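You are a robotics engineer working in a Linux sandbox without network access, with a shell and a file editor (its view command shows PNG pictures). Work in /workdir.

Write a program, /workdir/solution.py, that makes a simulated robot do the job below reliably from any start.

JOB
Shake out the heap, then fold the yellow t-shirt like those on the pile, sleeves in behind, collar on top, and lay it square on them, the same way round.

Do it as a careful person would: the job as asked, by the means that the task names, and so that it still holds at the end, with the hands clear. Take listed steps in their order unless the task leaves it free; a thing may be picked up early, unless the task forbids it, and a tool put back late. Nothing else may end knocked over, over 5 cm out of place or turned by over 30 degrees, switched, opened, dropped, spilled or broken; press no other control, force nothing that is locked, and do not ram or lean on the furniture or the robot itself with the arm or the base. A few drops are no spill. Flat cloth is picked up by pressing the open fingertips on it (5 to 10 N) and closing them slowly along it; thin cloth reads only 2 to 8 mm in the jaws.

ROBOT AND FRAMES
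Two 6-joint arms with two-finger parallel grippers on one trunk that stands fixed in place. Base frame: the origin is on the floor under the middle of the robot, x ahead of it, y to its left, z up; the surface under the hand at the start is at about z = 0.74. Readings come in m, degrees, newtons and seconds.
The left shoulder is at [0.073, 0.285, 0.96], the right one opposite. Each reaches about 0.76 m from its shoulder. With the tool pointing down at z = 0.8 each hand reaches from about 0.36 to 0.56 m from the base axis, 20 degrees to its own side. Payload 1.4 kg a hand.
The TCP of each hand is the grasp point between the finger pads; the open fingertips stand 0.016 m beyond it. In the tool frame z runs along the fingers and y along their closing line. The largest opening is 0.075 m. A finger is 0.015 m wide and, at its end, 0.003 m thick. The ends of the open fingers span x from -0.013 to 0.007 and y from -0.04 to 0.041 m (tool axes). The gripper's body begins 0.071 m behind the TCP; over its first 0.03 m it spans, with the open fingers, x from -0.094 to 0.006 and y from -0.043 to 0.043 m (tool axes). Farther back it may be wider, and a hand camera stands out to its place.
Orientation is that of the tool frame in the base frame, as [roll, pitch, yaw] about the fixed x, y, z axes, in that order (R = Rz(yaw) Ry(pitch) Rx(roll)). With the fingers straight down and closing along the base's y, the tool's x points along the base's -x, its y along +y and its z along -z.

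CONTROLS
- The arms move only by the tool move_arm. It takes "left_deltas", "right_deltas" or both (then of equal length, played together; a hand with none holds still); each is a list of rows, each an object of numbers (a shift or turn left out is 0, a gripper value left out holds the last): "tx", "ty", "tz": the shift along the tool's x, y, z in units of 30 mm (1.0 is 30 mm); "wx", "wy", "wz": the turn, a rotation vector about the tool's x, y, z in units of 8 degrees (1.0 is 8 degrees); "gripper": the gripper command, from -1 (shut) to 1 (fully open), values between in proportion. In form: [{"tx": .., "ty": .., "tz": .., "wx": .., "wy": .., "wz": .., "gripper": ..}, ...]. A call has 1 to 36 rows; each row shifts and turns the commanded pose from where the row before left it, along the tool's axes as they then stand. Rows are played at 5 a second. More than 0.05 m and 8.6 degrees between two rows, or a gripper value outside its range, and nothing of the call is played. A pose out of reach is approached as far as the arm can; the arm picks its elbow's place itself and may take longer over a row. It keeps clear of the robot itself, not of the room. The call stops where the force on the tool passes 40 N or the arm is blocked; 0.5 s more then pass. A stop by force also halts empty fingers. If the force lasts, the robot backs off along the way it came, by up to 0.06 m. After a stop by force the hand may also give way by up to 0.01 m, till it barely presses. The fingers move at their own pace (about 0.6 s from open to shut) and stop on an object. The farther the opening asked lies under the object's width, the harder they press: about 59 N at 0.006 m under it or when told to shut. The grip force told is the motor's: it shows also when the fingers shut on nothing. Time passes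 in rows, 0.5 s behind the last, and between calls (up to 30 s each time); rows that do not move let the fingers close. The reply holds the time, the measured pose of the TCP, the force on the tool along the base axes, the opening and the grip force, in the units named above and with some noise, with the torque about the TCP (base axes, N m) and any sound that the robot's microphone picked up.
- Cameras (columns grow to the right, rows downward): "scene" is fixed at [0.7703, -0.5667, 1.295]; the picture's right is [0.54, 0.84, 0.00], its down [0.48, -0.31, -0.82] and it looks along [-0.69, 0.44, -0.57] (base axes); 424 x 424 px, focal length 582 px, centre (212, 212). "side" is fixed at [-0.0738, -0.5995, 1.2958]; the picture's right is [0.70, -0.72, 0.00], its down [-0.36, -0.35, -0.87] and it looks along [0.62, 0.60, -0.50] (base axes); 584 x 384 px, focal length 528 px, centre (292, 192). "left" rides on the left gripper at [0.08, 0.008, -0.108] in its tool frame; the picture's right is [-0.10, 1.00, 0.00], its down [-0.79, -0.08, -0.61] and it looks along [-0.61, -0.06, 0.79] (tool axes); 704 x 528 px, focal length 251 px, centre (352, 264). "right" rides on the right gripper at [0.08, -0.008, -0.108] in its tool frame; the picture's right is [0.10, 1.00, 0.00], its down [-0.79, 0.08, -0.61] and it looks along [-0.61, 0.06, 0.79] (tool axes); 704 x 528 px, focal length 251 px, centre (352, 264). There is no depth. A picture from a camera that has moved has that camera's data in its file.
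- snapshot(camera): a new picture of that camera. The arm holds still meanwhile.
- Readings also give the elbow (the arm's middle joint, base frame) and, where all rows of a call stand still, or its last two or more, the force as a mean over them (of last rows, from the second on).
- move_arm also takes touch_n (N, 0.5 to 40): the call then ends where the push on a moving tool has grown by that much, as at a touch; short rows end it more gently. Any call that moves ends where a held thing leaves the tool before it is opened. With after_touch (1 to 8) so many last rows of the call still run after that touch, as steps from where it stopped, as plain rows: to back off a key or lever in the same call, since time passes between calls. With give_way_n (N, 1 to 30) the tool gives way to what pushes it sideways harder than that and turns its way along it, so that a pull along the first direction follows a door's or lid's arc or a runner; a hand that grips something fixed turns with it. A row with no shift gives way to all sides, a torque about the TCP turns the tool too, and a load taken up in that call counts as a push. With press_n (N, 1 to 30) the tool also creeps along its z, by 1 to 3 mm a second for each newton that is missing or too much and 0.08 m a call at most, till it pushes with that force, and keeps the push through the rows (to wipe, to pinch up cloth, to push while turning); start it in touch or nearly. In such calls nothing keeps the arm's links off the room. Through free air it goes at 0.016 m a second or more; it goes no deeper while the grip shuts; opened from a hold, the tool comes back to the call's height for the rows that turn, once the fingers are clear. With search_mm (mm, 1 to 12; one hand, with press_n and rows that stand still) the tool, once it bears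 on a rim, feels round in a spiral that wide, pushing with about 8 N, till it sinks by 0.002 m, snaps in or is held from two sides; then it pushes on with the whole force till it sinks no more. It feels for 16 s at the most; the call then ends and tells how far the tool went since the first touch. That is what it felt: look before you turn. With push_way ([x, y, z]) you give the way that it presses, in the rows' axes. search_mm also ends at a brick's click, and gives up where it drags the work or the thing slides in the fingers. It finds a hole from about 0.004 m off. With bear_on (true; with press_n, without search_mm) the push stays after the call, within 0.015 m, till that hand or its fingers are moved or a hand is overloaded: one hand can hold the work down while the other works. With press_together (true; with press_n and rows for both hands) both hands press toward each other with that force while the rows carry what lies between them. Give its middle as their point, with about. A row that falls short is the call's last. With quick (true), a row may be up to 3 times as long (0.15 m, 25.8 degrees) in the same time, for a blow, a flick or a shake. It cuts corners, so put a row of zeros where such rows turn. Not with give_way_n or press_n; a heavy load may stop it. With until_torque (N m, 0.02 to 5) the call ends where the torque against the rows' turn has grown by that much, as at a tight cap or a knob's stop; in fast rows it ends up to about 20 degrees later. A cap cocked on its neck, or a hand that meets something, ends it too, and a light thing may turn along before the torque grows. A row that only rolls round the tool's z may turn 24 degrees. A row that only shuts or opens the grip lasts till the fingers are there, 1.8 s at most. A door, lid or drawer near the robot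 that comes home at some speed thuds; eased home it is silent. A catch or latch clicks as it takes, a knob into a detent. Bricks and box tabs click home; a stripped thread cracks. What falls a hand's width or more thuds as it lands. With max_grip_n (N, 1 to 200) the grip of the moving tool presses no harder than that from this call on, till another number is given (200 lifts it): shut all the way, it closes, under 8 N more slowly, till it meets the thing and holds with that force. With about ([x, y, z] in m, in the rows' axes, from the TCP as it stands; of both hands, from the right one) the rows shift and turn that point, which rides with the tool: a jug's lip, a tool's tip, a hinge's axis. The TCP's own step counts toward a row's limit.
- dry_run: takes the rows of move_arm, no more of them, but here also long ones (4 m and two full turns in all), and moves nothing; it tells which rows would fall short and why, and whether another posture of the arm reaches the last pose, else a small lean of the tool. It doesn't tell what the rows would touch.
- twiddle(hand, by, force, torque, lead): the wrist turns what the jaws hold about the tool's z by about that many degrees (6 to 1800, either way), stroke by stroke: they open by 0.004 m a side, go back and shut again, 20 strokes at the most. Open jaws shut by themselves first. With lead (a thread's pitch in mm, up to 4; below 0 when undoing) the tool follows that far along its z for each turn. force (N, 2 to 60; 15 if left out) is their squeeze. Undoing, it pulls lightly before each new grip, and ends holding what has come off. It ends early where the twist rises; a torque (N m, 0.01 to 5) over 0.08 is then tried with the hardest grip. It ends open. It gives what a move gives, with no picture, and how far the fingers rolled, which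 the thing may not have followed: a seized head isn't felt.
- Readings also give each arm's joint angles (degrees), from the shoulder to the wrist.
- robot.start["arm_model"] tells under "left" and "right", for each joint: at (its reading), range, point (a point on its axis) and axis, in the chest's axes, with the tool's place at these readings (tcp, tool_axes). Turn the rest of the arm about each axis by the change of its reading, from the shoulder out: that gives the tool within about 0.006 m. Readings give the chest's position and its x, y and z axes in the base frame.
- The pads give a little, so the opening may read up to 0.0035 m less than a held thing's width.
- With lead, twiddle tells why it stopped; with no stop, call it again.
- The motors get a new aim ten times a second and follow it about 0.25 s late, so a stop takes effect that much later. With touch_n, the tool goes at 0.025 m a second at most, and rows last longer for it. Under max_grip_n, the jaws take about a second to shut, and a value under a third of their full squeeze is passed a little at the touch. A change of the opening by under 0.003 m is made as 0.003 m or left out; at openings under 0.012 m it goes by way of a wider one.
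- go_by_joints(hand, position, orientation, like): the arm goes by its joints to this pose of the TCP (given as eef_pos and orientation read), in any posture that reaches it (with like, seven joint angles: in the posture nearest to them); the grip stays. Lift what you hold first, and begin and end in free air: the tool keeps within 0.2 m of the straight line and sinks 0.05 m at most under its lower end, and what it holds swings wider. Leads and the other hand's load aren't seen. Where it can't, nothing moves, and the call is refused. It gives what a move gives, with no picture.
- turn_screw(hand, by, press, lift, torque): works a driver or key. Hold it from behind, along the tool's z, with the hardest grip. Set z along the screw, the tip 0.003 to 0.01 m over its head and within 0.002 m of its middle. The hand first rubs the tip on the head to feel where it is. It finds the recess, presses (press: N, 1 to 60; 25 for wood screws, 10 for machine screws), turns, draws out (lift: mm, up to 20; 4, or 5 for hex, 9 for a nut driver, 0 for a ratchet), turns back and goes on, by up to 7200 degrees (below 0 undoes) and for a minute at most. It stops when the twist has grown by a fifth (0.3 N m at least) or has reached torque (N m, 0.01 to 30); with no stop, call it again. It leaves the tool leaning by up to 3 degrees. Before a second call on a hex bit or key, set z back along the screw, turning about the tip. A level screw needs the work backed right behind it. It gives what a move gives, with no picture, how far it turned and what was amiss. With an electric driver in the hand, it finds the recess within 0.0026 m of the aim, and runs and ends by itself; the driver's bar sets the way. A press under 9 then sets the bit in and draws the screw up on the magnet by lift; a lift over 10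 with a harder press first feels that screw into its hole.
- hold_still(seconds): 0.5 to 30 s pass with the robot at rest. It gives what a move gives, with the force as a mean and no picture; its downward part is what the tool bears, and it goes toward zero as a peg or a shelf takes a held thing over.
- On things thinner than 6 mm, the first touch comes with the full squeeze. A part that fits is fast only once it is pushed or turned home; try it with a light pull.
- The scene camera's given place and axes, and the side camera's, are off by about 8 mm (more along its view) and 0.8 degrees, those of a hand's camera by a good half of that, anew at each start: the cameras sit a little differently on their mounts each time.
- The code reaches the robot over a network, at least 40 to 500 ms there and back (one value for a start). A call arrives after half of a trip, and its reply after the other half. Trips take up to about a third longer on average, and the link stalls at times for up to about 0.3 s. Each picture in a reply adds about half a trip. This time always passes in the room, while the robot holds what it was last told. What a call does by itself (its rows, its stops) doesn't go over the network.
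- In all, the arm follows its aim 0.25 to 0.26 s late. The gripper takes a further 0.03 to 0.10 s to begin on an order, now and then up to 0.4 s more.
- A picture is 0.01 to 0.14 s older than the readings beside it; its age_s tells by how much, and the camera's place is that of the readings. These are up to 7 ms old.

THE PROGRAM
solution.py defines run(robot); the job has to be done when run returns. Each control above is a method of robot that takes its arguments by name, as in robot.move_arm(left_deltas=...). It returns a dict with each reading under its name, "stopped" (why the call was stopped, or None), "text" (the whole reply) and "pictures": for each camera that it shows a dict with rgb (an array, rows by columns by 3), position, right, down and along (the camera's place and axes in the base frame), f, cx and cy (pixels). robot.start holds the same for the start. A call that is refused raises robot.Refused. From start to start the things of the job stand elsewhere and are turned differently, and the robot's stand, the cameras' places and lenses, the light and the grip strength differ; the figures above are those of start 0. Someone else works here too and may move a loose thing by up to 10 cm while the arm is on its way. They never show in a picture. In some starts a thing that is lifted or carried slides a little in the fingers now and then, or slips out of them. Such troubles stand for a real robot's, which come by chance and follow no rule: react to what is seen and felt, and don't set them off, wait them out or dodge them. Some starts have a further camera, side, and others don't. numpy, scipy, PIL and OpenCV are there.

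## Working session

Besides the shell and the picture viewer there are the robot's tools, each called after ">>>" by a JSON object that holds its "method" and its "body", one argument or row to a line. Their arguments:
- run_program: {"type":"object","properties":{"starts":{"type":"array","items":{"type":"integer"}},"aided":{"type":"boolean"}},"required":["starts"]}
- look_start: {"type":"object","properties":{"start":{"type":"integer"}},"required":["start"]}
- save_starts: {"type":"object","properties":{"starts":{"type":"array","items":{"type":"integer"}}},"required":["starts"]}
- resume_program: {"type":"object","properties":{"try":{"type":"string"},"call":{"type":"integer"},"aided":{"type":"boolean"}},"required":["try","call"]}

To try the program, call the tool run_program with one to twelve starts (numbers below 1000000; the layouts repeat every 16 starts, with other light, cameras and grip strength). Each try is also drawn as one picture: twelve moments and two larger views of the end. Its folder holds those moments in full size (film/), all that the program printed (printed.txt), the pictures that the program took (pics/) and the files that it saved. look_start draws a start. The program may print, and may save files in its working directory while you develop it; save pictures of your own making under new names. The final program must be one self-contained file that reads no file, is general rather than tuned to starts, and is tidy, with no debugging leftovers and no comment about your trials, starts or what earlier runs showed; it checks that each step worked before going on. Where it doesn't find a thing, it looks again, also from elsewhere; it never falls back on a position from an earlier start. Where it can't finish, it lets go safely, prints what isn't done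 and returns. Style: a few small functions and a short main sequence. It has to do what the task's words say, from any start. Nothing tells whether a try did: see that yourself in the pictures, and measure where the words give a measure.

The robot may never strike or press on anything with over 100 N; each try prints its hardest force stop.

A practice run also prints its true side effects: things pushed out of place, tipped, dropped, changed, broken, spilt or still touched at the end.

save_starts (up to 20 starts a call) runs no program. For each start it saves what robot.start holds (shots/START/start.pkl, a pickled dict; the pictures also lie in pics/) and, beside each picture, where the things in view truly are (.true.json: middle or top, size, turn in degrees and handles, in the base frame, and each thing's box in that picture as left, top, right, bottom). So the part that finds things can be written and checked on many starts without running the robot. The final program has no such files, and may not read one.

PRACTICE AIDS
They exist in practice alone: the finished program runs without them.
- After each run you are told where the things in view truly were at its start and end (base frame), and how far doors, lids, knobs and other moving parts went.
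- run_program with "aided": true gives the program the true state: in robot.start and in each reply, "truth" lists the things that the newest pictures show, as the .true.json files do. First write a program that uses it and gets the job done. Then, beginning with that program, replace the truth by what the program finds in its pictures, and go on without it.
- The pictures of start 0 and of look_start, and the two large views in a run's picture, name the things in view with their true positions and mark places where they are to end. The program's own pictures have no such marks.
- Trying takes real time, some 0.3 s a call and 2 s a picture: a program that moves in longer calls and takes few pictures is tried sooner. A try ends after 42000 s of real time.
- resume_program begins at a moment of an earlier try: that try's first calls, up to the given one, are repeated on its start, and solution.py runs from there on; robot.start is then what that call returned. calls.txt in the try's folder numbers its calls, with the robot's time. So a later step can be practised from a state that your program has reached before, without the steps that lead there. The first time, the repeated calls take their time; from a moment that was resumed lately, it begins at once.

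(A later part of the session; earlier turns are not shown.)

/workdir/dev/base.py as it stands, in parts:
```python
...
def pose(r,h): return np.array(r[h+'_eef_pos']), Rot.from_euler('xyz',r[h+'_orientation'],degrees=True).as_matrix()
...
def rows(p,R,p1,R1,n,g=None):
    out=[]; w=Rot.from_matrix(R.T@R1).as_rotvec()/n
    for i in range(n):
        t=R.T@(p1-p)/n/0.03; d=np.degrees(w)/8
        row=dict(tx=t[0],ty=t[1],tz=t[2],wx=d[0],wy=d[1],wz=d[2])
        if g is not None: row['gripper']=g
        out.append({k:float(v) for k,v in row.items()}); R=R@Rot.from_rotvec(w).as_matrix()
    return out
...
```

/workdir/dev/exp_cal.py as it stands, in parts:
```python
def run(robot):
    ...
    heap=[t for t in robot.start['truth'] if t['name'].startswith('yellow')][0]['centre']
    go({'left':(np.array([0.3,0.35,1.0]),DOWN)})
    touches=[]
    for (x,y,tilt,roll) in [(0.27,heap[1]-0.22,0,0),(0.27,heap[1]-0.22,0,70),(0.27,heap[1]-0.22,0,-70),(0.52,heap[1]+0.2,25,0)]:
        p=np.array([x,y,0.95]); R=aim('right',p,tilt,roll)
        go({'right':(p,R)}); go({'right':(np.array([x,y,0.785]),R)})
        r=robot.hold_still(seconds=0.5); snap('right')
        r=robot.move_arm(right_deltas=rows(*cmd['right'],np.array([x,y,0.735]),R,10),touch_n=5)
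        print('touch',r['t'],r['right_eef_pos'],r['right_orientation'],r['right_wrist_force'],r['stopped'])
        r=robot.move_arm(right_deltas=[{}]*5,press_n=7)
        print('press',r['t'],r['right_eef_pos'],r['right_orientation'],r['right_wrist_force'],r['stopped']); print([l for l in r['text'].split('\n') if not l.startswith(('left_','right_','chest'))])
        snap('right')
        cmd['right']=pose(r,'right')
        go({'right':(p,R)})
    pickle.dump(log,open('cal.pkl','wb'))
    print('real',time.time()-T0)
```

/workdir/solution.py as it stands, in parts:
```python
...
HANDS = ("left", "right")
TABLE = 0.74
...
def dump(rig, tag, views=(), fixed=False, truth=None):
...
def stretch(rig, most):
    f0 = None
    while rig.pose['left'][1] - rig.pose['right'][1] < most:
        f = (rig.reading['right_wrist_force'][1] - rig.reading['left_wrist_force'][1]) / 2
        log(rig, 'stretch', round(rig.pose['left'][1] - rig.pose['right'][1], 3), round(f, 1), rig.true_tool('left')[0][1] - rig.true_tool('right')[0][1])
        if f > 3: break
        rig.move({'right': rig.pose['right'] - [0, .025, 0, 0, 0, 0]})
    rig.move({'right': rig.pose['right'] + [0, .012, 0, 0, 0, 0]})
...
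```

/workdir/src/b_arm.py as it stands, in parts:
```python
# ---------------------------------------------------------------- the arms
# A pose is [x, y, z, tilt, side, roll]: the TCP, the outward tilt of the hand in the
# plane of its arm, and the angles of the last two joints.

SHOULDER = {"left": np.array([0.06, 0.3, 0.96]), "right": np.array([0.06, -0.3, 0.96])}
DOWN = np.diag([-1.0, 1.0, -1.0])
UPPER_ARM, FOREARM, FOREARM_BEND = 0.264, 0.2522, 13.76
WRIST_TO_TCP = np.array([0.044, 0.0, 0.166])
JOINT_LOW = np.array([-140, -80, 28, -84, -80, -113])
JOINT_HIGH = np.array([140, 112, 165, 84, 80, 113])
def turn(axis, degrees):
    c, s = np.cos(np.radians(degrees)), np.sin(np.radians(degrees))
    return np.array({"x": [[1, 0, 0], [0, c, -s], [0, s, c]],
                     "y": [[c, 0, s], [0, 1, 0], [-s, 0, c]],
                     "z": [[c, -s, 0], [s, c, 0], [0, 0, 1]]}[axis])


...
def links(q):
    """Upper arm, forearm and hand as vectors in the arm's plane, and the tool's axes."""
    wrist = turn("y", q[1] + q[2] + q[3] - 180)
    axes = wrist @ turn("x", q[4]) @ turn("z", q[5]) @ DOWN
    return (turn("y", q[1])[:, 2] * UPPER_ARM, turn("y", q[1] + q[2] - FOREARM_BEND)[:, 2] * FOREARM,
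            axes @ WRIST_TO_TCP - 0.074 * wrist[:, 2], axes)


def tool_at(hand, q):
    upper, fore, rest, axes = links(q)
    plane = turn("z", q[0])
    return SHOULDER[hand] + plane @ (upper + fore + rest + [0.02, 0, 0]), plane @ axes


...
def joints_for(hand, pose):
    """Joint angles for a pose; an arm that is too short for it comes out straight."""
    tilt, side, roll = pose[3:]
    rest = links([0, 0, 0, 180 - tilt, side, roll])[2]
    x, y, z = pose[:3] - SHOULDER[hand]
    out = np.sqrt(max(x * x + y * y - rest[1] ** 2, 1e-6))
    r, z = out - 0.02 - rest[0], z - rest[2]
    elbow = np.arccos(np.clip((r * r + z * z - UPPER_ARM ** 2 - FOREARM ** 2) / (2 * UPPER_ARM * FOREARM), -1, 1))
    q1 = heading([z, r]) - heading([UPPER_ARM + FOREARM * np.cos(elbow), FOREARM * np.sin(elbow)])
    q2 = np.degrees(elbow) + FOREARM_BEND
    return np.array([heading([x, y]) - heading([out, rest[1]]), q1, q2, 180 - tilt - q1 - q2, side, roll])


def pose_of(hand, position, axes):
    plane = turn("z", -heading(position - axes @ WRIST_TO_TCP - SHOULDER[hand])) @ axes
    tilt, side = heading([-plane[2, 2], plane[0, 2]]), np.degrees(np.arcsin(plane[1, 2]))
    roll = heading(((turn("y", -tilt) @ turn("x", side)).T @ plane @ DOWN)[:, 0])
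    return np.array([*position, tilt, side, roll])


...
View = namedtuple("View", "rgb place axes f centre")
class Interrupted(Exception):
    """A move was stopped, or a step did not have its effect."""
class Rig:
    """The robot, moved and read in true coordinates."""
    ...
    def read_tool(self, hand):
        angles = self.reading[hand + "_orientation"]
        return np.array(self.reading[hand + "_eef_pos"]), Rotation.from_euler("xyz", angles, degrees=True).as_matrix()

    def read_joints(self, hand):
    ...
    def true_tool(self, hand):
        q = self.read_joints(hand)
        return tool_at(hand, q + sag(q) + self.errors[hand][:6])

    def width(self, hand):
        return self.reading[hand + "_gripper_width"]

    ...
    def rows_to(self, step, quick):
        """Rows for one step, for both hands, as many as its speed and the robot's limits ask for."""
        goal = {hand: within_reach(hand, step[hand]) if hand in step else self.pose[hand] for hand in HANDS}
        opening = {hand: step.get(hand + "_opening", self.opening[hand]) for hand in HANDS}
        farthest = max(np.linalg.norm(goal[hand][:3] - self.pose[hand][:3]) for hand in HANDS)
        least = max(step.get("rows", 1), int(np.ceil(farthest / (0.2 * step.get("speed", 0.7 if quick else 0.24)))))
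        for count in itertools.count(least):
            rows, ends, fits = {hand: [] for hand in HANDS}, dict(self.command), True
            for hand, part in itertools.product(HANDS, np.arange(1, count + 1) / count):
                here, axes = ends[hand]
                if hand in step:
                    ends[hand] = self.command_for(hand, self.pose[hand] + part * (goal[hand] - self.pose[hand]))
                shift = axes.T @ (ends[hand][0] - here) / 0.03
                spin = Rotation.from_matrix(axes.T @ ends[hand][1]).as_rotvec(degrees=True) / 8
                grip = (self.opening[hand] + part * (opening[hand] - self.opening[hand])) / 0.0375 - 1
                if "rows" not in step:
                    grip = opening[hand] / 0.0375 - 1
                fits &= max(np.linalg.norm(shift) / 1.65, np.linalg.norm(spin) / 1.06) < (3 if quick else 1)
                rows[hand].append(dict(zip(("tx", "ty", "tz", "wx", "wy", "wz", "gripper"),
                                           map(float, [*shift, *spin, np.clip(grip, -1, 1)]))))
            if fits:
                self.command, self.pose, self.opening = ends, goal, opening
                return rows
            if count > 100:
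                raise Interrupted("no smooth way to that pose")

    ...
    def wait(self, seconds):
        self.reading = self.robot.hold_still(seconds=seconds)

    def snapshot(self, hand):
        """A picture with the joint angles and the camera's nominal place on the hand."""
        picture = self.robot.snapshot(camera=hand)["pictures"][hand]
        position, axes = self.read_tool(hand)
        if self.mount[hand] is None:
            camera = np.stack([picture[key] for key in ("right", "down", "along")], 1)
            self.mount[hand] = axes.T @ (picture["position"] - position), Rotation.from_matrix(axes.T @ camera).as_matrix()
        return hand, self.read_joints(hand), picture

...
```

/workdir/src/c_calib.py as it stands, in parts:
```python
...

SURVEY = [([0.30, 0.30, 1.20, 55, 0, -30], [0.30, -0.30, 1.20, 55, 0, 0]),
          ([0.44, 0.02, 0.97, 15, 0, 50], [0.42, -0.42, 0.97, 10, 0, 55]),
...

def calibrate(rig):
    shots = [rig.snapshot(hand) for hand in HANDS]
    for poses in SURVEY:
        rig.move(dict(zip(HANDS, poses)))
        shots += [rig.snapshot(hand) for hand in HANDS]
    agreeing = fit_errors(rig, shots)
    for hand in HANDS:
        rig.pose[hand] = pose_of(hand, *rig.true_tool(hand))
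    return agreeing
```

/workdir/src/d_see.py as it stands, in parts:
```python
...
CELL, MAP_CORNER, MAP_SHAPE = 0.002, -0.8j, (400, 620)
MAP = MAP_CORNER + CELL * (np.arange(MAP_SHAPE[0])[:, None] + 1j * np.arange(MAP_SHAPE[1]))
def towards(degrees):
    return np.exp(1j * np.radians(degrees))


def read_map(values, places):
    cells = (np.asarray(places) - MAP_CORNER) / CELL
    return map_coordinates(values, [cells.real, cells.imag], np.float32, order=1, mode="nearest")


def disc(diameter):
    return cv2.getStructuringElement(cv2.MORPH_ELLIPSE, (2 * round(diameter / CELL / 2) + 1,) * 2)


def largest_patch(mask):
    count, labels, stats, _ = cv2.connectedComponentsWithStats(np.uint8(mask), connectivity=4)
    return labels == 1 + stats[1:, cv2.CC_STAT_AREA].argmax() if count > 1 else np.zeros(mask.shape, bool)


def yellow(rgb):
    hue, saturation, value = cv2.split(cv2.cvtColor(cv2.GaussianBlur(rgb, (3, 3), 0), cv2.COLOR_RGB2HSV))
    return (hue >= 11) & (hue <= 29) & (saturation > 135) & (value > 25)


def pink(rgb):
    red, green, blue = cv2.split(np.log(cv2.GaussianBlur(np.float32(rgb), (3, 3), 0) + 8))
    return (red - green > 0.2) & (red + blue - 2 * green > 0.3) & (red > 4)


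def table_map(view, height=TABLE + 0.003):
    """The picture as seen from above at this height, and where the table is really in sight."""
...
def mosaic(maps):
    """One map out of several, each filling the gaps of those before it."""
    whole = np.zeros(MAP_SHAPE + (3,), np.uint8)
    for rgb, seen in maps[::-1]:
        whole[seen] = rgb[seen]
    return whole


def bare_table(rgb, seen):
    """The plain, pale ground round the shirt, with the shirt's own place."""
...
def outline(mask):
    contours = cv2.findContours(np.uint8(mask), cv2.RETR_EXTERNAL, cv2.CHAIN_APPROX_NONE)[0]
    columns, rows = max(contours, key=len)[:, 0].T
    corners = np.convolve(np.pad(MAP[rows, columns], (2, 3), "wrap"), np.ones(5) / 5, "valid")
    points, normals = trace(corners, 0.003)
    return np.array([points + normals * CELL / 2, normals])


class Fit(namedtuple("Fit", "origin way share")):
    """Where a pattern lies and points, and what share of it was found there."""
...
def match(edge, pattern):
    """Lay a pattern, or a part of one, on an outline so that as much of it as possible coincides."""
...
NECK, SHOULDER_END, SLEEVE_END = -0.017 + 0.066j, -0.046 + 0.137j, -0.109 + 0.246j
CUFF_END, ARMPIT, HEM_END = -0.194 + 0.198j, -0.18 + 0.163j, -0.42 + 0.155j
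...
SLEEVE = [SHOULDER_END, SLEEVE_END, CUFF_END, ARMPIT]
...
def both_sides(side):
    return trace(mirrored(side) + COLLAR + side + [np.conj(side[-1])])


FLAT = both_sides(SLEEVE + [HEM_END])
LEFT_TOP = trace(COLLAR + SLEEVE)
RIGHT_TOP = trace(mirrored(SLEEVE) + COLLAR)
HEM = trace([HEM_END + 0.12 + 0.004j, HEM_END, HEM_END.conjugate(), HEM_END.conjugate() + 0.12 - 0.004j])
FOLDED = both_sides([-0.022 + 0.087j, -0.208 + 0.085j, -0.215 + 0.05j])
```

View /workdir/dev/m1.png

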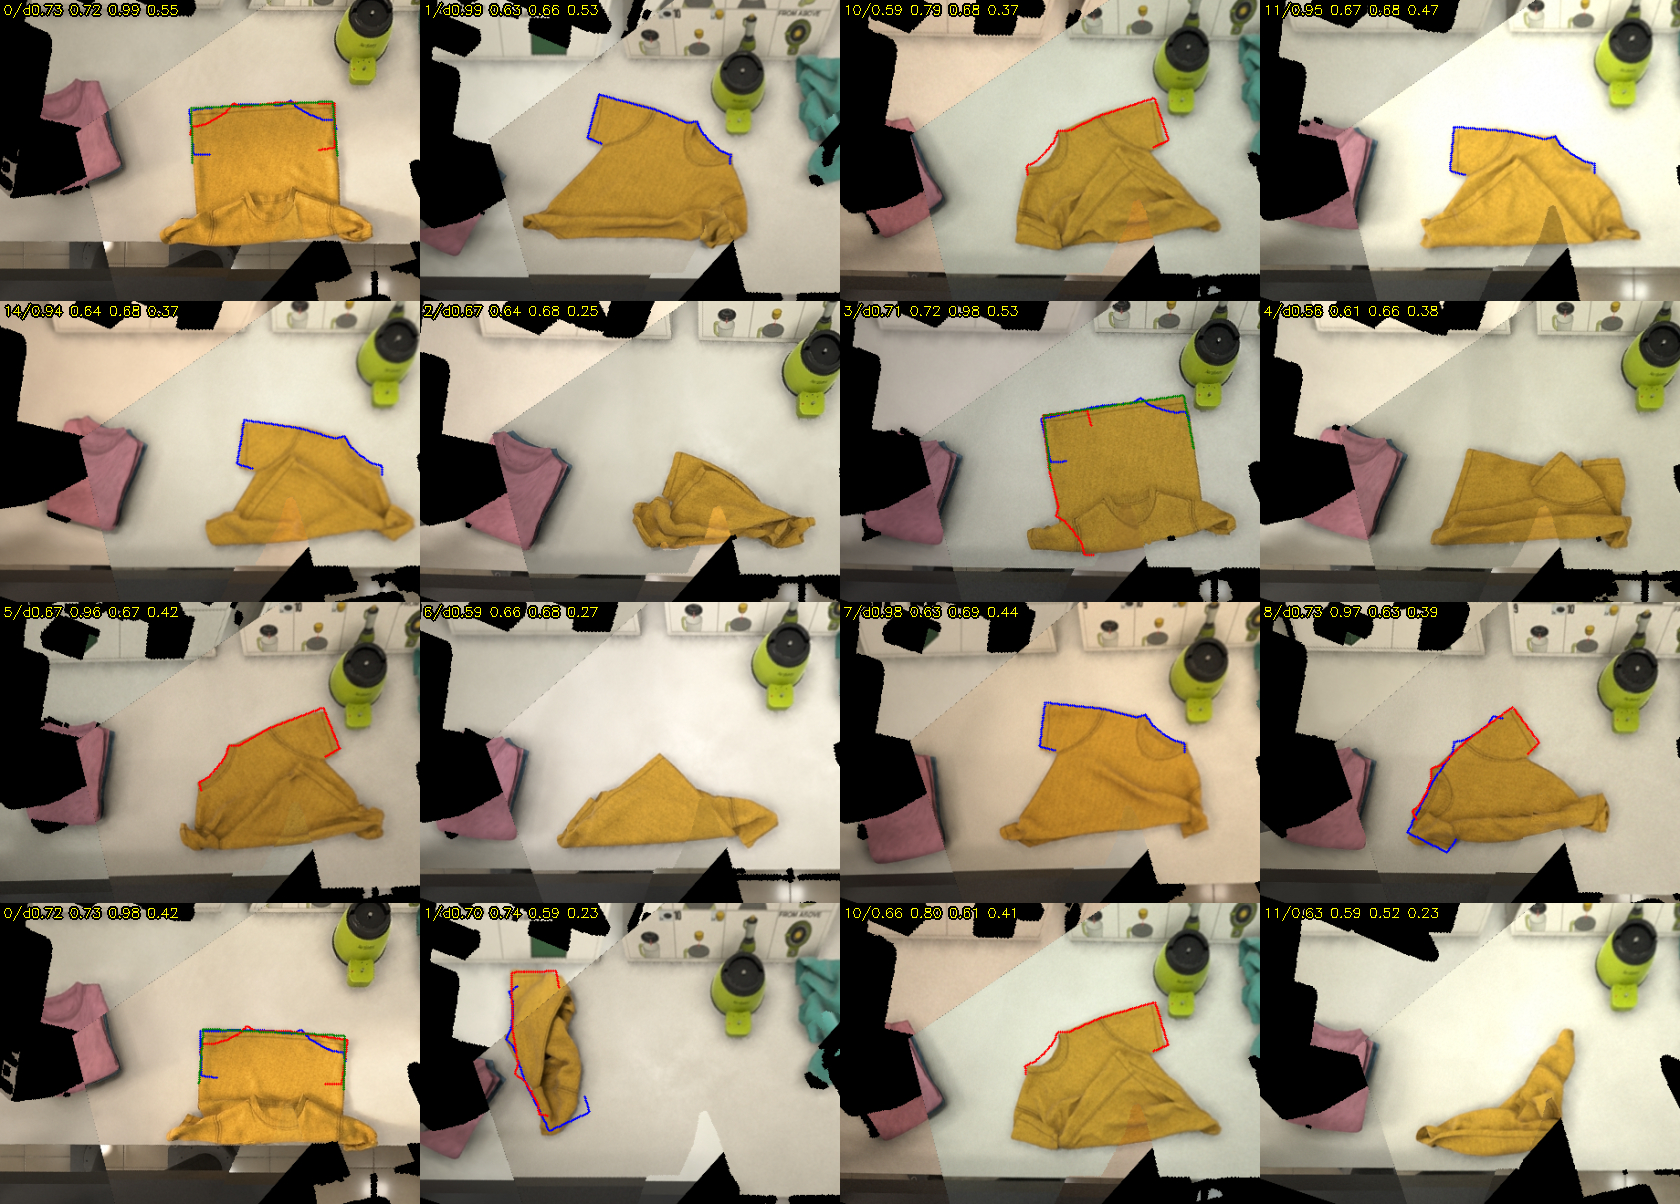

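```bash
cd /workdir; python3 - <<'E'
s=open('src/b_arm.py').read()
s=s.replace('''# A pose is [x, y, z, tilt, side, roll]: the TCP, the outward tilt of the hand in the
# plane of its arm, and the angles of the last two joints.''','''# A pose is [x, y, z, tilt, side, roll]: the point between the fingertips, the outward tilt
# of the hand in the plane of its arm, and the angles of the last two joints.''')
s=s.replace('WRIST_TO_TCP = np.array([0.044, 0.0, 0.166])','TCP_TO_TIP, WRIST_TO_TIP = np.array([-0.003, 0.0, 0.016]), np.array([0.041, 0.0, 0.182])')
s=s.replace('WRIST_TO_TCP','WRIST_TO_TIP')
s=s.replace('''    """Joint angles for a pose; an arm that is too short for it comes out straight."""''','''    """Joint angles for a pose; an arm that is too short for it comes out overstretched."""''')
s=s.replace('''    elbow = np.arccos(np.clip((r * r + z * z - UPPER_ARM ** 2 - FOREARM ** 2) / (2 * UPPER_ARM * FOREARM), -1, 1))
''','''    straight = (r * r + z * z - UPPER_ARM ** 2 - FOREARM ** 2) / (2 * UPPER_ARM * FOREARM)
    elbow = np.arccos(np.clip(straight, -1, 1)) - max(straight - 1, 0)
''')
s=s.replace('''        angles = self.reading[hand + "_orientation"]
        return np.array(self.reading[hand + "_eef_pos"]), Rotation.from_euler("xyz", angles, degrees=True).as_matrix()
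''','''        axes = Rotation.from_euler("xyz", self.reading[hand + "_orientation"], degrees=True).as_matrix()
        return self.reading[hand + "_eef_pos"] + axes @ TCP_TO_TIP, axes
''')
s=s.replace('''shift = axes.T @ (ends[hand][0] - here) / 0.03''','''shift = (axes.T @ (ends[hand][0] - ends[hand][1] @ TCP_TO_TIP - here) + TCP_TO_TIP) / 0.03''')
open('src/b_arm.py','w').write(s)
s=open('src/c_calib.py').read()
a=s.index('SURVEY = ['); b=s.index('def calibrate')
s=s[:a]+'''SURVEY = [([0.31, 0.30, 1.19, 55, 0, -30], [0.31, -0.30, 1.19, 55, 0, 0]),
          ([0.44, 0.02, 0.955, 15, 0, 50], [0.42, -0.42, 0.955, 10, 0, 55]),
          ([0.27, -0.05, 0.915, 20, -15, 70], [0.27, -0.50, 0.915, 20, -15, 60]),
          ([0.43, 0.11, 1.14, 40, -25, 20], [0.43, -0.275, 1.14, 40, -25, 20]),
          ([0.28, 0.225, 0.905, 10, 20, -30], [0.29, -0.165, 0.925, 10, 20, -30]),
          ([0.475, 0.25, 0.905, 25, 15, -55], [0.475, -0.145, 0.945, 30, 15, -55]),
          ([0.27, 0.06, 1.135, 27, 11, -110], [0.30, -0.425, 1.115, 22, 26, -110])]


'''+s[b:]
open('src/c_calib.py','w').write(s)
s=open('src/d_see.py').read()
s=s.replace('''FLAT = both_sides(SLEEVE + [HEM_END])
''','''HALF_LENGTH, FOLDED_WIDTH = 0.22, 0.18
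FLAT = both_sides(SLEEVE + [HEM_END])
HALVED = both_sides(SLEEVE + [-HALF_LENGTH + 0.16j])
''')
open('src/d_see.py','w').write(s)
E
cat > src/e_scene.py <<'E'


# ---------------------------------------------------------------- the table and what is on it

PILE_TOP = TABLE + 0.042
OVER_PILE = {"left": [0.27, 0.06, 1.135, 27, 11, -110], "right": [0.30, -0.425, 1.115, 22, 26, -110]}
OVER_SHIRT = {"left": [0.38, -0.04, 1.115, 28, -30, 105]}


def distance_to(mask):
    """Distance to a region of the map; below zero within it."""
    return CELL * (distance_transform_edt(~mask) - distance_transform_edt(mask))


class Scene:
    """What the hand cameras have shown of the table."""

    def __init__(self):
        self.bare = np.zeros(MAP_SHAPE, bool)

    def look(self, rig, shift=(0, 0)):
        aside = np.r_[shift, 0, 0, 0, 0]
        rig.move({**{hand: OVER_PILE[hand] + aside for hand in HANDS}, "left_opening": 0.075, "right_opening": 0.075})
        over_pile, right = rig.see("left"), rig.see("right")
        rig.move({"left": OVER_SHIRT["left"] + aside})
        self.update([right, rig.see("left"), over_pile])

    def update(self, views):
        self.views, maps = views, [table_map(view) for view in views]
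        self.rgb = mosaic(maps)
        self.shirt = largest_patch(yellow(self.rgb))
        top = largest_patch(pink(mosaic([table_map(view, PILE_TOP - 0.007) for view in views[::-1]])))
        if top.sum() * CELL ** 2 > 0.025:
            self.pile = match(outline(top), FOLDED)
        self.bare |= np.any([bare_table(*one) for one in maps], 0)
        beside = (MAP - self.pile.at(-0.107)) / self.pile.way
        to_pile = distance_to((abs(beside.real) < 0.115) & (abs(beside.imag) < 0.095))
        in_the_way = cv2.morphologyEx(np.uint8(~self.bare), cv2.MORPH_OPEN, disc(0.02)) > 0
        to_things = distance_to(in_the_way & (to_pile > 0.05) & (MAP.real > 0.3) & (MAP.imag < 0.25))
        to_edge = distance_to(in_the_way & (to_pile > 0.05) & (MAP.real <= 0.3))
        self.crowding = np.max([0 * to_pile, 0.025 - to_things, 0.4 * (0.01 - to_edge), 0.4 * (0.015 - to_pile)], 0)
        self.relief = TABLE + np.max([0 * to_pile, np.minimum(0.045, 0.085 - 2 * to_pile),
                                      np.minimum(0.26, 0.42 - 6 * to_things), np.minimum(0.135, 0.7 - 4 * MAP.real)], 0)


def best_place(scene, shape, depth, span, needed, aim):
    """Where to end a laying stroke: the shape is to lie free, and the left hand to reach what it needs next."""
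    middles = (np.arange(0.2, 0.45, 0.01)[:, None] + 1j * np.arange(-0.5, 0, 0.01)).reshape(-1, 1, 1)
    turns = np.arange(-30, 31, 5)[:, None]

    def at(points):
        return middles + towards(aim + turns) * np.atleast_1d(points)

    left, right = (complex(*SHOULDER[hand][:2]) for hand in HANDS)
    excess = [abs(at(needed) - left) - 0.6, abs(at(depth + 0.5j * span) - left) - 0.7,
              0.21 - at([0.5j * span, -0.5j * span]).real, 0.2 - abs(at(-0.5j * span) - right)]
    cost = sum((np.maximum(part, 0) ** 2).sum(2) for part in [read_map(scene.crowding, at(shape)), *excess])
    cost += (0.0005 * turns.T) ** 2 + (0.03 * abs(middles[:, 0] - 0.2)) ** 2
    i, j = np.unravel_index(cost.argmin(), cost.shape)
    return Fit(middles[i, 0, 0], towards(aim + turns[j, 0]), cost.min())


# ---------------------------------------------------------------- postures
# Each arm is covered with balls: five along the arm, then fingers, body, wrist, camera and its stalk.

HAND_BALLS = np.array([[-0.012, 0, -0.04], [-0.041, 0, -0.11], [-0.041, 0, -0.18], [0.083, 0, -0.124], [0.03, 0, -0.15]])
RADII = np.array([0.045] * 5 + [0.02, 0.055, 0.045, 0.022, 0.02])


def balls(hand, q):
    upper, fore, rest, axes = links(q)
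    centres = np.vstack([np.outer([0.5, 1, 1, 1, 1], upper) + np.outer([0, 0, 0.33, 0.66, 1], fore),
                         upper + fore + rest + HAND_BALLS @ axes.T])
    return SHOULDER[hand] + (centres + [0.02, 0, 0]) @ turn("z", q[0]).T


def strain(scene, joints):
    """By how much the arms go beyond their ranges, into each other and into the things around, in metres."""
    left, right = (balls(hand, joints[hand]) for hand in HANDS)
    between = np.linalg.norm(left[:, None] - right, axis=2) - RADII[:, None] - RADII
    low = np.vstack([left[6:], right[6:]])
    over = low[:, 2] - np.tile(RADII[6:], 2) - read_map(scene.relief, low[:, 0] + 1j * low[:, 1])
    beyond = [0.002 * (np.maximum(JOINT_LOW - q, q - JOINT_HIGH) + 1.5) for q in joints.values()]
    return np.maximum(0, np.concatenate([0.012 - between.ravel(), 0.005 - over, *beyond]))


def pointing(closing, lean=0):
    """Axes of a hand that closes along one way and leans from the vertical by a vector in degrees."""
    leaning = Rotation.from_rotvec([np.imag(lean), -np.real(lean), 0], degrees=True).as_matrix()
    return leaning @ turn("z", np.angle(closing, deg=True) - 90) @ DOWN


def postures(rig, scene, places, height, wanted, level=False):
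    """Poses with the fingertips at these places and as near the wanted axes as the arms and the room allow."""
    tips = {hand: np.array([place.real, place.imag, height]) for hand, place in places.items()}

    def poses(x):
        return {hand: np.r_[tips[hand], angles] for hand, angles in zip(tips, x.reshape(-1, 3))}

    def misses(x):
        joints = {hand: joints_for(hand, pose) for hand, pose in {**rig.pose, **poses(x)}.items()}
        axes = np.array([tool_at(hand, joints[hand])[1] for hand in tips])
        return np.r_[300 * strain(scene, joints), 30 * level * axes[:, 2, 1], (axes - [wanted[hand] for hand in tips]).ravel()]

    first = np.array([pose_of(hand, tips[hand], wanted[hand])[3:] for hand in tips]).clip([-60, -60, -105], [90, 60, 105])
    found = least_squares(misses, first.ravel(), diff_step=None, x_scale=20.0, max_nfev=25, xtol=1e-3, ftol=1e-3)
    if level and np.abs(found.fun[:-9 * len(tips)]).max() > 1.5:
        raise Interrupted("out of reach")
    return poses(found.x)
E
cat > src/f_handle.py <<'E'


# ---------------------------------------------------------------- handling cloth

PINCH_OPENING = 0.03


def raised(poses, by):
    return {hand: pose + np.array([0, 0, by, 0, 0, 0]) for hand, pose in poses.items()}


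def openings(hands, width):
    return {hand + "_opening": width for hand in hands}


def flat(position):
    return complex(*position[:2])


def unit(way):
    return way / abs(way)


def pinch(rig, scene, places, closing=None, turning=1, height=TABLE):
    """Press the open fingertips on the cloth and close them along it. Returns the ways in which they closed."""
    wanted = {}
    for hand, place in places.items():
        natural = 1j * unit(place - flat(SHOULDER[hand]))
        way = natural if closing is None else closing
        wanted[hand] = pointing(way * np.sign((way * np.sqrt(turning + 0j) / natural).real))
    poses = postures(rig, scene, places, height, wanted, level=True)
    axes = {hand: tool_at(hand, joints_for(hand, pose))[1] for hand, pose in poses.items()}
    rig.move({**postures(rig, scene, places, height + 0.12, axes), **openings(places, PINCH_OPENING)},
             raised(poses, 0.04), raised(poses, 0.012), {**raised(poses, -0.009), "rows": 2})
    given = {hand: rig.true_tool(hand)[0][2] - rig.pose[hand][2] for hand in places}
    LOG(rig, 'pressed', {h: (round(g * 1e3, 1), rig.reading[h + '_wrist_force'][2], poses[h].round(2).tolist()) for h, g in given.items()})
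    if min(given.values()) < 0.006:
        rig.move({hand: rig.pose[hand] - [0, 0, max(0.011 - given[hand], 0), 0, 0, 0] for hand in places})
    ways = {hand: unit(flat(axes[hand][:, 1])) for hand in places}
    pressed, middle = dict(rig.pose), np.mean(list(places.values()))

    def closed_to(width):
        step = {**openings(places, width), "rows": 2}
        for hand, place in places.items():
            inward = ways[hand] * ((middle - place) / ways[hand]).real / max(abs(middle - place), 0.01)
            shift = inward * (PINCH_OPENING - width) / 2
            step[hand] = pressed[hand] + [shift.real, shift.imag, 0.02 * width, 0, 0, 0]
        return step

    rig.move(closed_to(0.021), closed_to(0.013), {**closed_to(0), "rows": 1}, {"rows": 2})
    LOG(rig, 'shut', [(h, rig.width(h)) for h in places])
    check_hold(rig, places)
    return ways


def check_hold(rig, hands):
    if min(rig.width(hand) for hand in hands) < 0.0008:
        raise Interrupted("the cloth is not in the fingers")


def let_go(rig, hands):
    """Open the fingers and draw them out of the cloth along their own line."""
    back = {hand: rig.pose[hand] - np.r_[0.035 * rig.true_tool(hand)[1][:, 2], 0, 0, 0] for hand in hands}
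    rig.move({**openings(hands, PINCH_OPENING), "rows": 1}, {"rows": 1}, {**back, "speed": 0.1}, raised(back, 0.1))


def shake(rig, hands):
    top = {hand: rig.pose[hand] for hand in hands}
    rig.move(*[raised(top, -0.11), {}, top, {}] * 2, quick=True)
    check_hold(rig, hands)


class Hold:
    """Both hands holding the cloth. Its way points across the line between them, with the left hand on the left."""

    def __init__(self, rig, scene, ways):
        self.rig, self.scene = rig, scene
        left, right = (flat(rig.pose[hand]) for hand in HANDS)
        self.middle, self.way, self.span = (left + right) / 2, unit(left - right) / 1j, abs(left - right)
        self.twist = {hand: ways[hand] / self.way for hand in HANDS}

    def step(self, middle, way, height, lean=0, speed=0.24):
        self.middle, self.way, self.height = middle, way, height
        places = {"left": middle + 0.5j * way * self.span, "right": middle - 0.5j * way * self.span}
        wanted = {hand: pointing(way * self.twist[hand], way * lean) for hand in HANDS}
        return {**postures(self.rig, self.scene, places, height, wanted), "speed": speed}

    def steps(self, middle, way, height, lean=0, speed=0.24):
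        """Steps along a straight line that keep the span while the hands turn."""
        start, first, low = self.middle, self.way, self.height
        angle = np.angle(way / first, deg=True)
        count = int(max(abs(angle) / 25, np.hypot(abs(middle - start), height - low) / 0.15)) + 1
        return [self.step(start + part * (middle - start), first * towards(part * angle), low + part * (height - low),
                          lean, speed) for part in np.arange(1, count + 1) / count]

    def move(self, *steps):
        self.rig.move(*steps)
        check_hold(self.rig, HANDS)

    def lift(self, middle, way, height):
        self.move(self.step(self.middle, self.way, self.rig.pose["left"][2] + 0.09), *self.steps(middle, way, height))

    def stretch(self, most):
        """Part the hands until the cloth between them is taut."""
        while self.span < most:
            self.span += 0.025
            self.move(self.step(self.middle, self.way, self.height))
            pull = flat(np.subtract(self.rig.reading["right_wrist_force"], self.rig.reading["left_wrist_force"])) / 2
            reached = abs(flat(self.rig.true_tool("left")[0] - self.rig.true_tool("right")[0]))
            LOG(self.rig, 'stretch', round(self.span, 3), round(reached, 3), round((pull / self.way).imag, 1))
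            if (pull / self.way).imag > 3:
                self.span = reached - 0.003
                self.move(self.step(self.middle, self.way, self.height))
                return

    def lay(self, place, depth, drag=0.02):
        """Draw the hanging cloth down onto the table, so that it trails behind the hands, and let go."""
        self.move(*self.steps(place.at(depth + drag), place.way, TABLE + depth + 0.03))
        self.move(*self.steps(place.at(drag), place.way, TABLE + 0.03, 30, 0.2),
                  self.step(place.origin, place.way, TABLE + 0.012, 30, 0.1))
        let_go(self.rig, HANDS)


def take(rig, scene, left, right, closing=None, turning=1):
    return Hold(rig, scene, pinch(rig, scene, {"left": left, "right": right}, closing, turning))
E
cat > src/g_job.py <<'E'


# ---------------------------------------------------------------- the steps of the job

def corner(mask, score, inset=0.015):
    """A place just inside the cloth's edge where the score is highest."""
    points = MAP[mask]
    tip = points[score(points).argmax()]
    return tip + inset * unit(points[abs(points - tip) < 0.04].mean() - tip)


def trailing_end(rig, hand, way):
    view = rig.see(hand)
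    DUMP(rig, 'tip', [view])
    rgb, seen = table_map(view)
    return corner(largest_patch(yellow(rgb) & seen), lambda points: (points / way).real)


def spread_place(scene):
    return best_place(scene, [0.25j, -0.25j, 0.17 + 0.2j, 0.17 - 0.2j, 0.34 + 0.17j, 0.34, 0.34 - 0.17j], 0.33, 0.44, 0.31 + 0.13j, 10)


def spread(hold, place):
    hold.stretch(0.6)
    shake(hold.rig, HANDS)
    hold.lay(place, 0.31, 0.01)


def shake_out(rig, scene):
    """Hang the shirt from a corner, take its lowest point twice over, and spread it between the hands."""
    place = spread_place(scene)
    y = place.origin.imag + 0.17
    thin = 1 - cv2.blur(np.float32(scene.shirt), (41, 41)) - 20 * scene.crowding
    rig.move({"left": [0.27, y + 0.1, 1.0, 5, 0, 30]})
    pinch(rig, scene, {"right": corner(scene.shirt, lambda points: read_map(thin, points))})
    rig.move({"right": [0.37, y - 0.1, 1.41, 80, 0, 0], "speed": 0.4}, quick=True)
    shake(rig, ["right"])
    rig.move({"right": [0.36, y, TABLE + 0.52, 60, 0, 0]},
             {"right": [0.34, y - 0.33, TABLE + 0.2, 30, 0, 0], "left": [0.27, y + 0.04, 0.985, 5, 0, 30]})
    pinch(rig, scene, {"left": trailing_end(rig, "left", 1j)})
    rig.move({"right_opening": 0.075, "rows": 1}, {"right": [0.25, -0.58, 1.0, 10, 0, 0], **raised({"left": rig.pose["left"]}, 0.15)})
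    rig.move({"left": [0.32, -0.2, 1.41, 85, 0, 0], "speed": 0.4}, quick=True)
    shake(rig, ["left"])
    rig.move({"left": [0.32, -0.3, TABLE + 0.53, 75, 0, 0]}, {"left": [0.34, -0.02, TABLE + 0.27, 45, 0, 0]},
             {"right": [0.26, -0.36, 0.985, 5, 0, 0]})
    ways = pinch(rig, scene, {"right": trailing_end(rig, "right", -1j)})
    hold = Hold(rig, scene, {**ways, "left": unit(flat(rig.true_tool("left")[1][:, 1]))})
    hold.span = 0.38
    hold.move(raised({"right": rig.pose["right"]}, 0.1), hold.step(place.at(0.17), place.way, TABLE + 0.46))
    spread(hold, place)


def on_cloth(scene, place):
    inner = MAP[cv2.erode(np.uint8(scene.shirt), disc(0.022)) > 0]
    return inner[abs(inner - place).argmin()]


def spread_by_sleeves(rig, scene, top, side):
    """With one sleeve and the collar lying flat, take that sleeve's end and the other shoulder."""
    ends = [top.at(complex(SLEEVE_END.real - 0.005, side * (SLEEVE_END.imag - 0.018))),
            top.at(complex(SHOULDER_END.real - 0.015, -side * SHOULDER_END.imag))]
    left, right = sorted((on_cloth(scene, end) for end in ends), key=lambda end: -(end / towards(20)).imag)
    place = spread_place(scene)
    hold = take(rig, scene, left, right)
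    hold.lift(place.at(0.17), place.way, TABLE + 0.5)
    spread(hold, place)


def lay_flat(rig, scene, hem):
    """Take both corners of the hem and lay the shirt out with its collar away from the robot."""
    inside = HEM_END + 0.012 - 0.012j
    left, right = sorted(hem.at(np.array([inside, inside.conjugate()])), key=lambda end: -(end / towards(20)).imag)
    shape = np.r_[FLAT[0, ::15] - inside.real, 0.43 + 0.2j, 0.44, 0.43 - 0.2j]
    place = best_place(scene, shape, 0.43, 0.285, 0.2 + 0.135j, 5)
    hold = take(rig, scene, left, right)
    hold.span += 0.008
    hold.lift(place.at(0.2), place.way, TABLE + 0.56)
    shake(rig, HANDS)
    hold.lay(place, 0.41)


def fold_in_half(rig, scene, shirt):
    """Lift the shirt by its middle and lay it down doubled, the collar's half on top."""
    place = best_place(scene, HALVED[0, ::15] + HALF_LENGTH, 0.25, 0.27, 0.02 - 0.09j, -30)
    hold = take(rig, scene, shirt.at(-HALF_LENGTH + 0.135j), shirt.at(-HALF_LENGTH - 0.135j), shirt.way, place.way / shirt.way)
    hold.span += 0.005
    hold.lift(hold.middle, hold.way, TABLE + HALF_LENGTH + 0.04)
    DUMP(rig, 'halfhang', fixed=True)
    hold.lay(place, HALF_LENGTH - 0.01, 0.03)


def fold_onto_pile(rig, scene, shirt, closing):
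    """Lift the doubled shirt by its right fold line and drape it on the pile, so that both sides go under."""
    pile, edge, along = scene.pile, FOLDED_WIDTH / 2, -0.12
    hold = take(rig, scene, shirt.at(along - 0.075 - 1j * edge), shirt.at(along + 0.075 - 1j * edge), closing, pile.way / shirt.way)
    hold.span += 0.004
    across = 1j * pile.way
    hold.lift(hold.middle + 0.05 * hold.way, hold.way, TABLE + 0.3)
    hold.move(*hold.steps(pile.at(along - 0.085j), across, PILE_TOP + 0.355))
    rig.wait(0.8)
    DUMP(rig, 'sidehang', fixed=True)
    hold.move(*hold.steps(pile.at(along + 1j * (edge + 0.02)), across, PILE_TOP + 0.16, 0, 0.15))
    DUMP(rig, 'turn', fixed=True)
    hold.move(hold.step(pile.at(along + 1j * (edge - 0.025)), across, PILE_TOP + 0.16, 0, 0.12),
              *hold.steps(pile.at(along - 1j * (edge - 0.02)), across, PILE_TOP + 0.035, 25, 0.12),
              hold.step(pile.at(along - 1j * edge), across, PILE_TOP + 0.018, 25, 0.06))
    DUMP(rig, 'down', fixed=True)
    let_go(rig, HANDS)
E
python3 - <<'E'
s=open('/workdir/src/b_arm.py').read()
s+='''
    def see(self, hand):
        return self.view(self.snapshot(hand))
'''
open('/workdir/src/b_arm.py','w').write(s)
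E
cat > dev/dbg.py <<'E'


# ================= dev only
import pickle, time, traceback, os
LOGF = open('log.txt', 'w', buffering=1); T0 = time.time(); DUMPN = [0]; TRUTH = [None]
np.set_printoptions(precision=3, suppress=True, linewidth=170)
def LOG(rig, *a): print(('%6.1f %5.0f ' % (rig.reading['t'], time.time() - T0) + ' '.join(map(str, a))).replace('np.float64', ''), file=LOGF)
def tshirt(r):
    for t in r.get('truth') or []:
        if t['name'].startswith('yellow'): return t
class Spy:
    def __init__(s, robot): s.r = robot; s.n = 0
    def __getattr__(s, k):
        v = getattr(s.r, k)
        if k in ('start', 'Refused'): return v
        def f(**kw):
            out = v(**kw); s.n += 1; TRUTH[0] = tshirt(out) or TRUTH[0]; return out
        return f
def DUMP(rig, tag, views=(), fixed=False):
    DUMPN[0] += 1; name = 'd%02d_%s' % (DUMPN[0], tag); ims = []
    if fixed:
        s = rig.robot.snapshot(camera='scene'); cv2.imwrite(name + '.jpg', s['pictures']['scene']['rgb'][..., ::-1])
    t = TRUTH[0]
    if views: pickle.dump(dict(views=[(cv2.imencode('.png', v.rgb)[1],) + tuple(v[1:]) for v in views], truth=t, errors=rig.errors, mount=rig.mount, pose=rig.pose), open(name + '.pkl', 'wb'))
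    LOG(rig, name, 'call', rig.robot.n, *(('open', t['lies_open'], 'own', t['own_corners'], 'neck', t['neck'], 'top', t['top_z']) if t else ()))
E
cat > dev/exp3.py <<'E'

def main(rig):
    k = int(rig.robot.start['pictures']['right']['rgb'][::7, ::7].sum()) % 2
    LOG(rig, 'variant', k, 'cal', calibrate(rig))
    scene = Scene(); last = None; trail = []
    while True:
        scene.look(rig); DUMP(rig, 'after_%s' % last, scene.views)
        if last == 'pile' or rig.reading['t'] > 330: break
        edge = outline(scene.shirt); fits = {n: match(edge, globals()[n]) for n in ('HALVED', 'FLAT', 'HEM', 'LEFT_TOP', 'RIGHT_TOP')}
        LOG(rig, {n: (np.round(f.origin, 3).item(), round(np.angle(f.way, deg=True)), round(f.share, 2)) for n, f in fits.items()}, 'pile', scene.pile)
        try:
            if last in ('half', 'pile!') and fits['HALVED'].share > 0.75:
                last = 'pile'; fold_onto_pile(rig, scene, fits['HALVED'], fits['HALVED'].way * (1j if k else 1))
            elif fits['FLAT'].share > 0.75 and fits['FLAT'].way.real > 0.6:
                last = 'half'; fold_in_half(rig, scene, fits['FLAT'])
            elif fits['HEM'].share > 0.85:
                last = 'flat'; lay_flat(rig, scene, fits['HEM'])
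            elif max(fits['LEFT_TOP'].share, fits['RIGHT_TOP'].share) > 0.77:
                side = 1 if fits['LEFT_TOP'].share > fits['RIGHT_TOP'].share else -1
                last = 'sleeves'; spread_by_sleeves(rig, scene, fits['LEFT_TOP' if side > 0 else 'RIGHT_TOP'], side)
            else:
                last = 'shake'; shake_out(rig, scene)
        except Interrupted as e:
            LOG(rig, 'INTERRUPTED', e); last += '!'
            if trail[-2:] == [last, last]: break
            if min(rig.opening.values()) < 0.01: let_go(rig, HANDS)
        trail.append(last)
    print(k, ' '.join(trail))
def run(robot):
    rig = Rig(Spy(robot))
    try: main(rig)
    except Exception as e:
        LOG(rig, traceback.format_exc()); print(repr(e)[:150])
E
cat > dev/dry.py <<'E'
"""Chain the ops on a kinematic stand-in (no cloth) in saved scenes; report strain along all rows."""
import pickle,sys,os,glob,time,numpy as np
from scipy.spatial.transform import Rotation as Rot
os.makedirs('/tmp/dry',exist_ok=True); os.chdir('/tmp/dry')
exec(compile(open('/workdir/solution.py').read(),'solution.py','exec'))
def load(f):
    d=pickle.load(open(f,'rb')); return [View(cv2.imdecode(v[0],1),*v[1:]) for v in d['views']]
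class R:
    class Refused(Exception): pass
    def __init__(s,st): s.start=st; s.r=dict(st); s.n=0; s.worst=(0,); s.rows=[]
    def move_arm(s,quick=False,**kw):
        r=dict(s.r); s.n+=1
        for i in range(len(kw['left_deltas'])):
            J={}
            for h in HANDS:
                w=kw[h+'_deltas'][i]; p=np.array(r[h+'_eef_pos']); A=Rot.from_euler('xyz',r[h+'_orientation'],degrees=True).as_matrix()
                t=np.array([w['tx'],w['ty'],w['tz']])*.03; o=np.array([w['wx'],w['wy'],w['wz']])*8; k=3 if quick else 1
                assert np.linalg.norm(t)<=.05*k and np.linalg.norm(o)<=8.6*k
                p=p+A@t; A=A@Rot.from_rotvec(o,degrees=True).as_matrix(); P=pose_of(h,p+A@TCP_TO_TIP,A); J[h]=joints_for(h,P); s.rows.append((h,P))
                r[h+'_eef_pos']=list(p); r[h+'_orientation']=list(Rot.from_matrix(A).as_euler('xyz',degrees=True)); r[h+'_gripper_width']=max(.003,(w['gripper']+1)*.0375)
            e=strain(scene,J); j=int(e.argmax())
            if e[j]>s.worst[0]: s.worst=(round(float(e[j]),3),('arm%d-%d'%divmod(j,10) if j<100 else 'low%d'%(j-100) if j<108 else 'joint%d'%(j-108)),'call',s.n,s.rows[-2][1].round(2).tolist(),s.rows[-1][1].round(2).tolist())
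        span=np.linalg.norm(np.subtract(r['left_eef_pos'],r['right_eef_pos'])); r['right_wrist_force']=[0,10.*(span>.46),0]
        r['t']+=.2*len(kw['left_deltas'])+.7; s.r=r; return r
    def hold_still(s,seconds): return s.r
    def snapshot(s,camera): return dict(pictures={camera:s.start['pictures'][camera]})
DUMP=lambda *a,**k:None
places=[]; _bp=best_place
def best_place(*a): places.append(_bp(*a)); return places[-1]
def trailing_end(rig,hand,way): return flat(rig.pose['right' if hand=='left' else 'left'])+way*.25
verbose='-v' in sys.argv
for s in [a for a in sys.argv[1:] if a!='-v'] or (0,1,2,3,4,5,6,7,8,10,11,14):
    robot=R(pickle.load(open(f'/workdir/shots/{s}/start.pkl','rb'))); rig=Rig(robot); scene=Scene()
    v=load(f'/workdir/runs/004_start{s}/d02_heap.pkl')[::-1]+load(f'/workdir/runs/004_start{s}/d01_pile.pkl'); scene.update(v); scene.update=lambda v:None
    on_cloth=lambda scene,p:p
    def op(name,f):
        scene.look(rig); w=robot.worst if robot.worst[0]>.02 else ''; robot.worst=(0,); robot.n=0; t=rig.reading['t']; c=time.process_time(); n=len(places)
        try: f(); e=''
        except Interrupted as x: e=repr(x)
        p=places[-1]
        print(s,name,'sim %.0f cpu %.1f'%(rig.reading['t']-t,time.process_time()-c),'' if len(places)==n else 'place %s %d cost %.3f'%(np.round(p.origin,2),np.angle(p.way,deg=1),p.share**.5),robot.worst if robot.worst[0]>.012 else robot.worst[0],e,w and ('LOOK',w)); robot.worst=(0,)
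    op('shake',lambda:shake_out(rig,scene)); P=places[-1]
    if verbose:
        op('sleeveL',lambda:spread_by_sleeves(rig,scene,Fit(P.at(.23-.14j),P.way*towards(-43),1),1))
        op('sleeveR',lambda:spread_by_sleeves(rig,scene,Fit(P.at(.2+.16j),P.way*towards(50),1),-1))
    op('flat',lambda:lay_flat(rig,scene,Fit(P.at(.32-.42),-P.way,1))); P=places[-1]
    op('half',lambda:fold_in_half(rig,scene,Fit(P.at(.41),P.way,1))); P=places[-1]
    for c in (1,1j): op('pile',lambda:fold_onto_pile(rig,scene,Fit(P.at(.22),P.way,1),P.way*c))
E
cat > mk.sh <<'E'
#!/bin/sh
cd /workdir; cat src/[a-g]_*.py dev/dbg.py dev/$1.py > solution.py
E
chmod +x mk.sh; ./mk.sh exp3; python3 dev/dry.py 0 2 1 -v
```

```text
0 shake sim 62 cpu 0.8 place (0.25-0.06j) 10 cost 0.008 (0.018, 'low6', 'call', 26, [0.21, 0.15, 0.79, -14.03, 15.81, 7.16], [0.28, -0.29, 0.78, 27.32, 2.56, 11.04])  
0 sleeveL sim 0 cpu 0.0 place (0.25-0.06j) 10 cost 0.008 0 Interrupted('out of reach') 
0 sleeveR sim 0 cpu 0.0 place (0.25-0.06j) 10 cost 0.008 0 Interrupted('out of reach') 
0 flat sim 0 cpu 0.0 place (0.24-0.26j) 5 cost 0.012 0 Interrupted('out of reach') 
0 half sim 19 cpu 0.7 place (0.32-0.17j) -25 cost 0.025 0.003  
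0 pile sim 40 cpu 1.6  (0.065, 'arm6-7', 'call', 6, [0.37, -0.09, 1.11, 30.06, 4.48, -108.86], [0.5, -0.07, 1.11, 83.2, -35.4, 0.85])  
0 pile sim 23 cpu 0.6  (0.035, 'arm6-8', 'call', 7, [0.32, 0.13, 0.94, 7.99, 11.59, 47.78], [0.46, 0.18, 0.95, 40.02, 7.65, -41.04])  
2 shake sim 62 cpu 0.6 place (0.24-0.06j) 5 cost 0.003 0.012  
2 sleeveL sim 0 cpu 0.0 place (0.24-0.06j) 5 cost 0.003 0 Interrupted('out of reach') 
2 sleeveR sim 0 cpu 0.0 place (0.24-0.06j) 5 cost 0.003 0 Interrupted('out of reach') 
2 flat sim 0 cpu 0.0 place (0.2-0.03j) 0 cost 0.028 0 Interrupted('out of reach') 
2 half sim 22 cpu 0.5 place (0.42-0.07j) -14 cost 0.020 0.012  
2 pile sim 26 cpu 0.8  (0.023, 'arm8-6', 'call', 7, [0.26, 0.07, 0.91, -8.11, 9.69, -107.93], [0.39, 0.03, 0.91, 19.68, 8.98, 27.3])  
2 pile sim 24 cpu 0.6  (0.025, 'low4', 'call', 2, [0.42, -0.17, 0.73, 19.06, 34.05, 59.41], [0.57, -0.2, 0.72, 17.18, -0.16, -0.72])  
1 shake sim 3 cpu 0.1 place (0.23-0.21j) 5 cost 0.007 0 Interrupted('out of reach') 
1 sleeveL sim 0 cpu 0.0 place (0.23-0.21j) 5 cost 0.007 0 Interrupted('out of reach') 
1 sleeveR sim 0 cpu 0.0 place (0.23-0.21j) 5 cost 0.007 0 Interrupted('out of reach') 
1 flat sim 0 cpu 0.0 place (0.2-0.16j) 5 cost 0.094 0 Interrupted('out of reach') 
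1 half sim 22 cpu 0.6 place (0.32-0.07j) -29 cost 0.004 0.002  
1 pile sim 29 cpu 0.9  (0.026, 'arm6-6', 'call', 6, [0.27, 0.25, 1.01, 15.2, 1.28, -96.7], [0.38, 0.19, 1.01, 58.62, -24.46, 76.24])  
1 pile sim 22 cpu 0.7  0.005  
```

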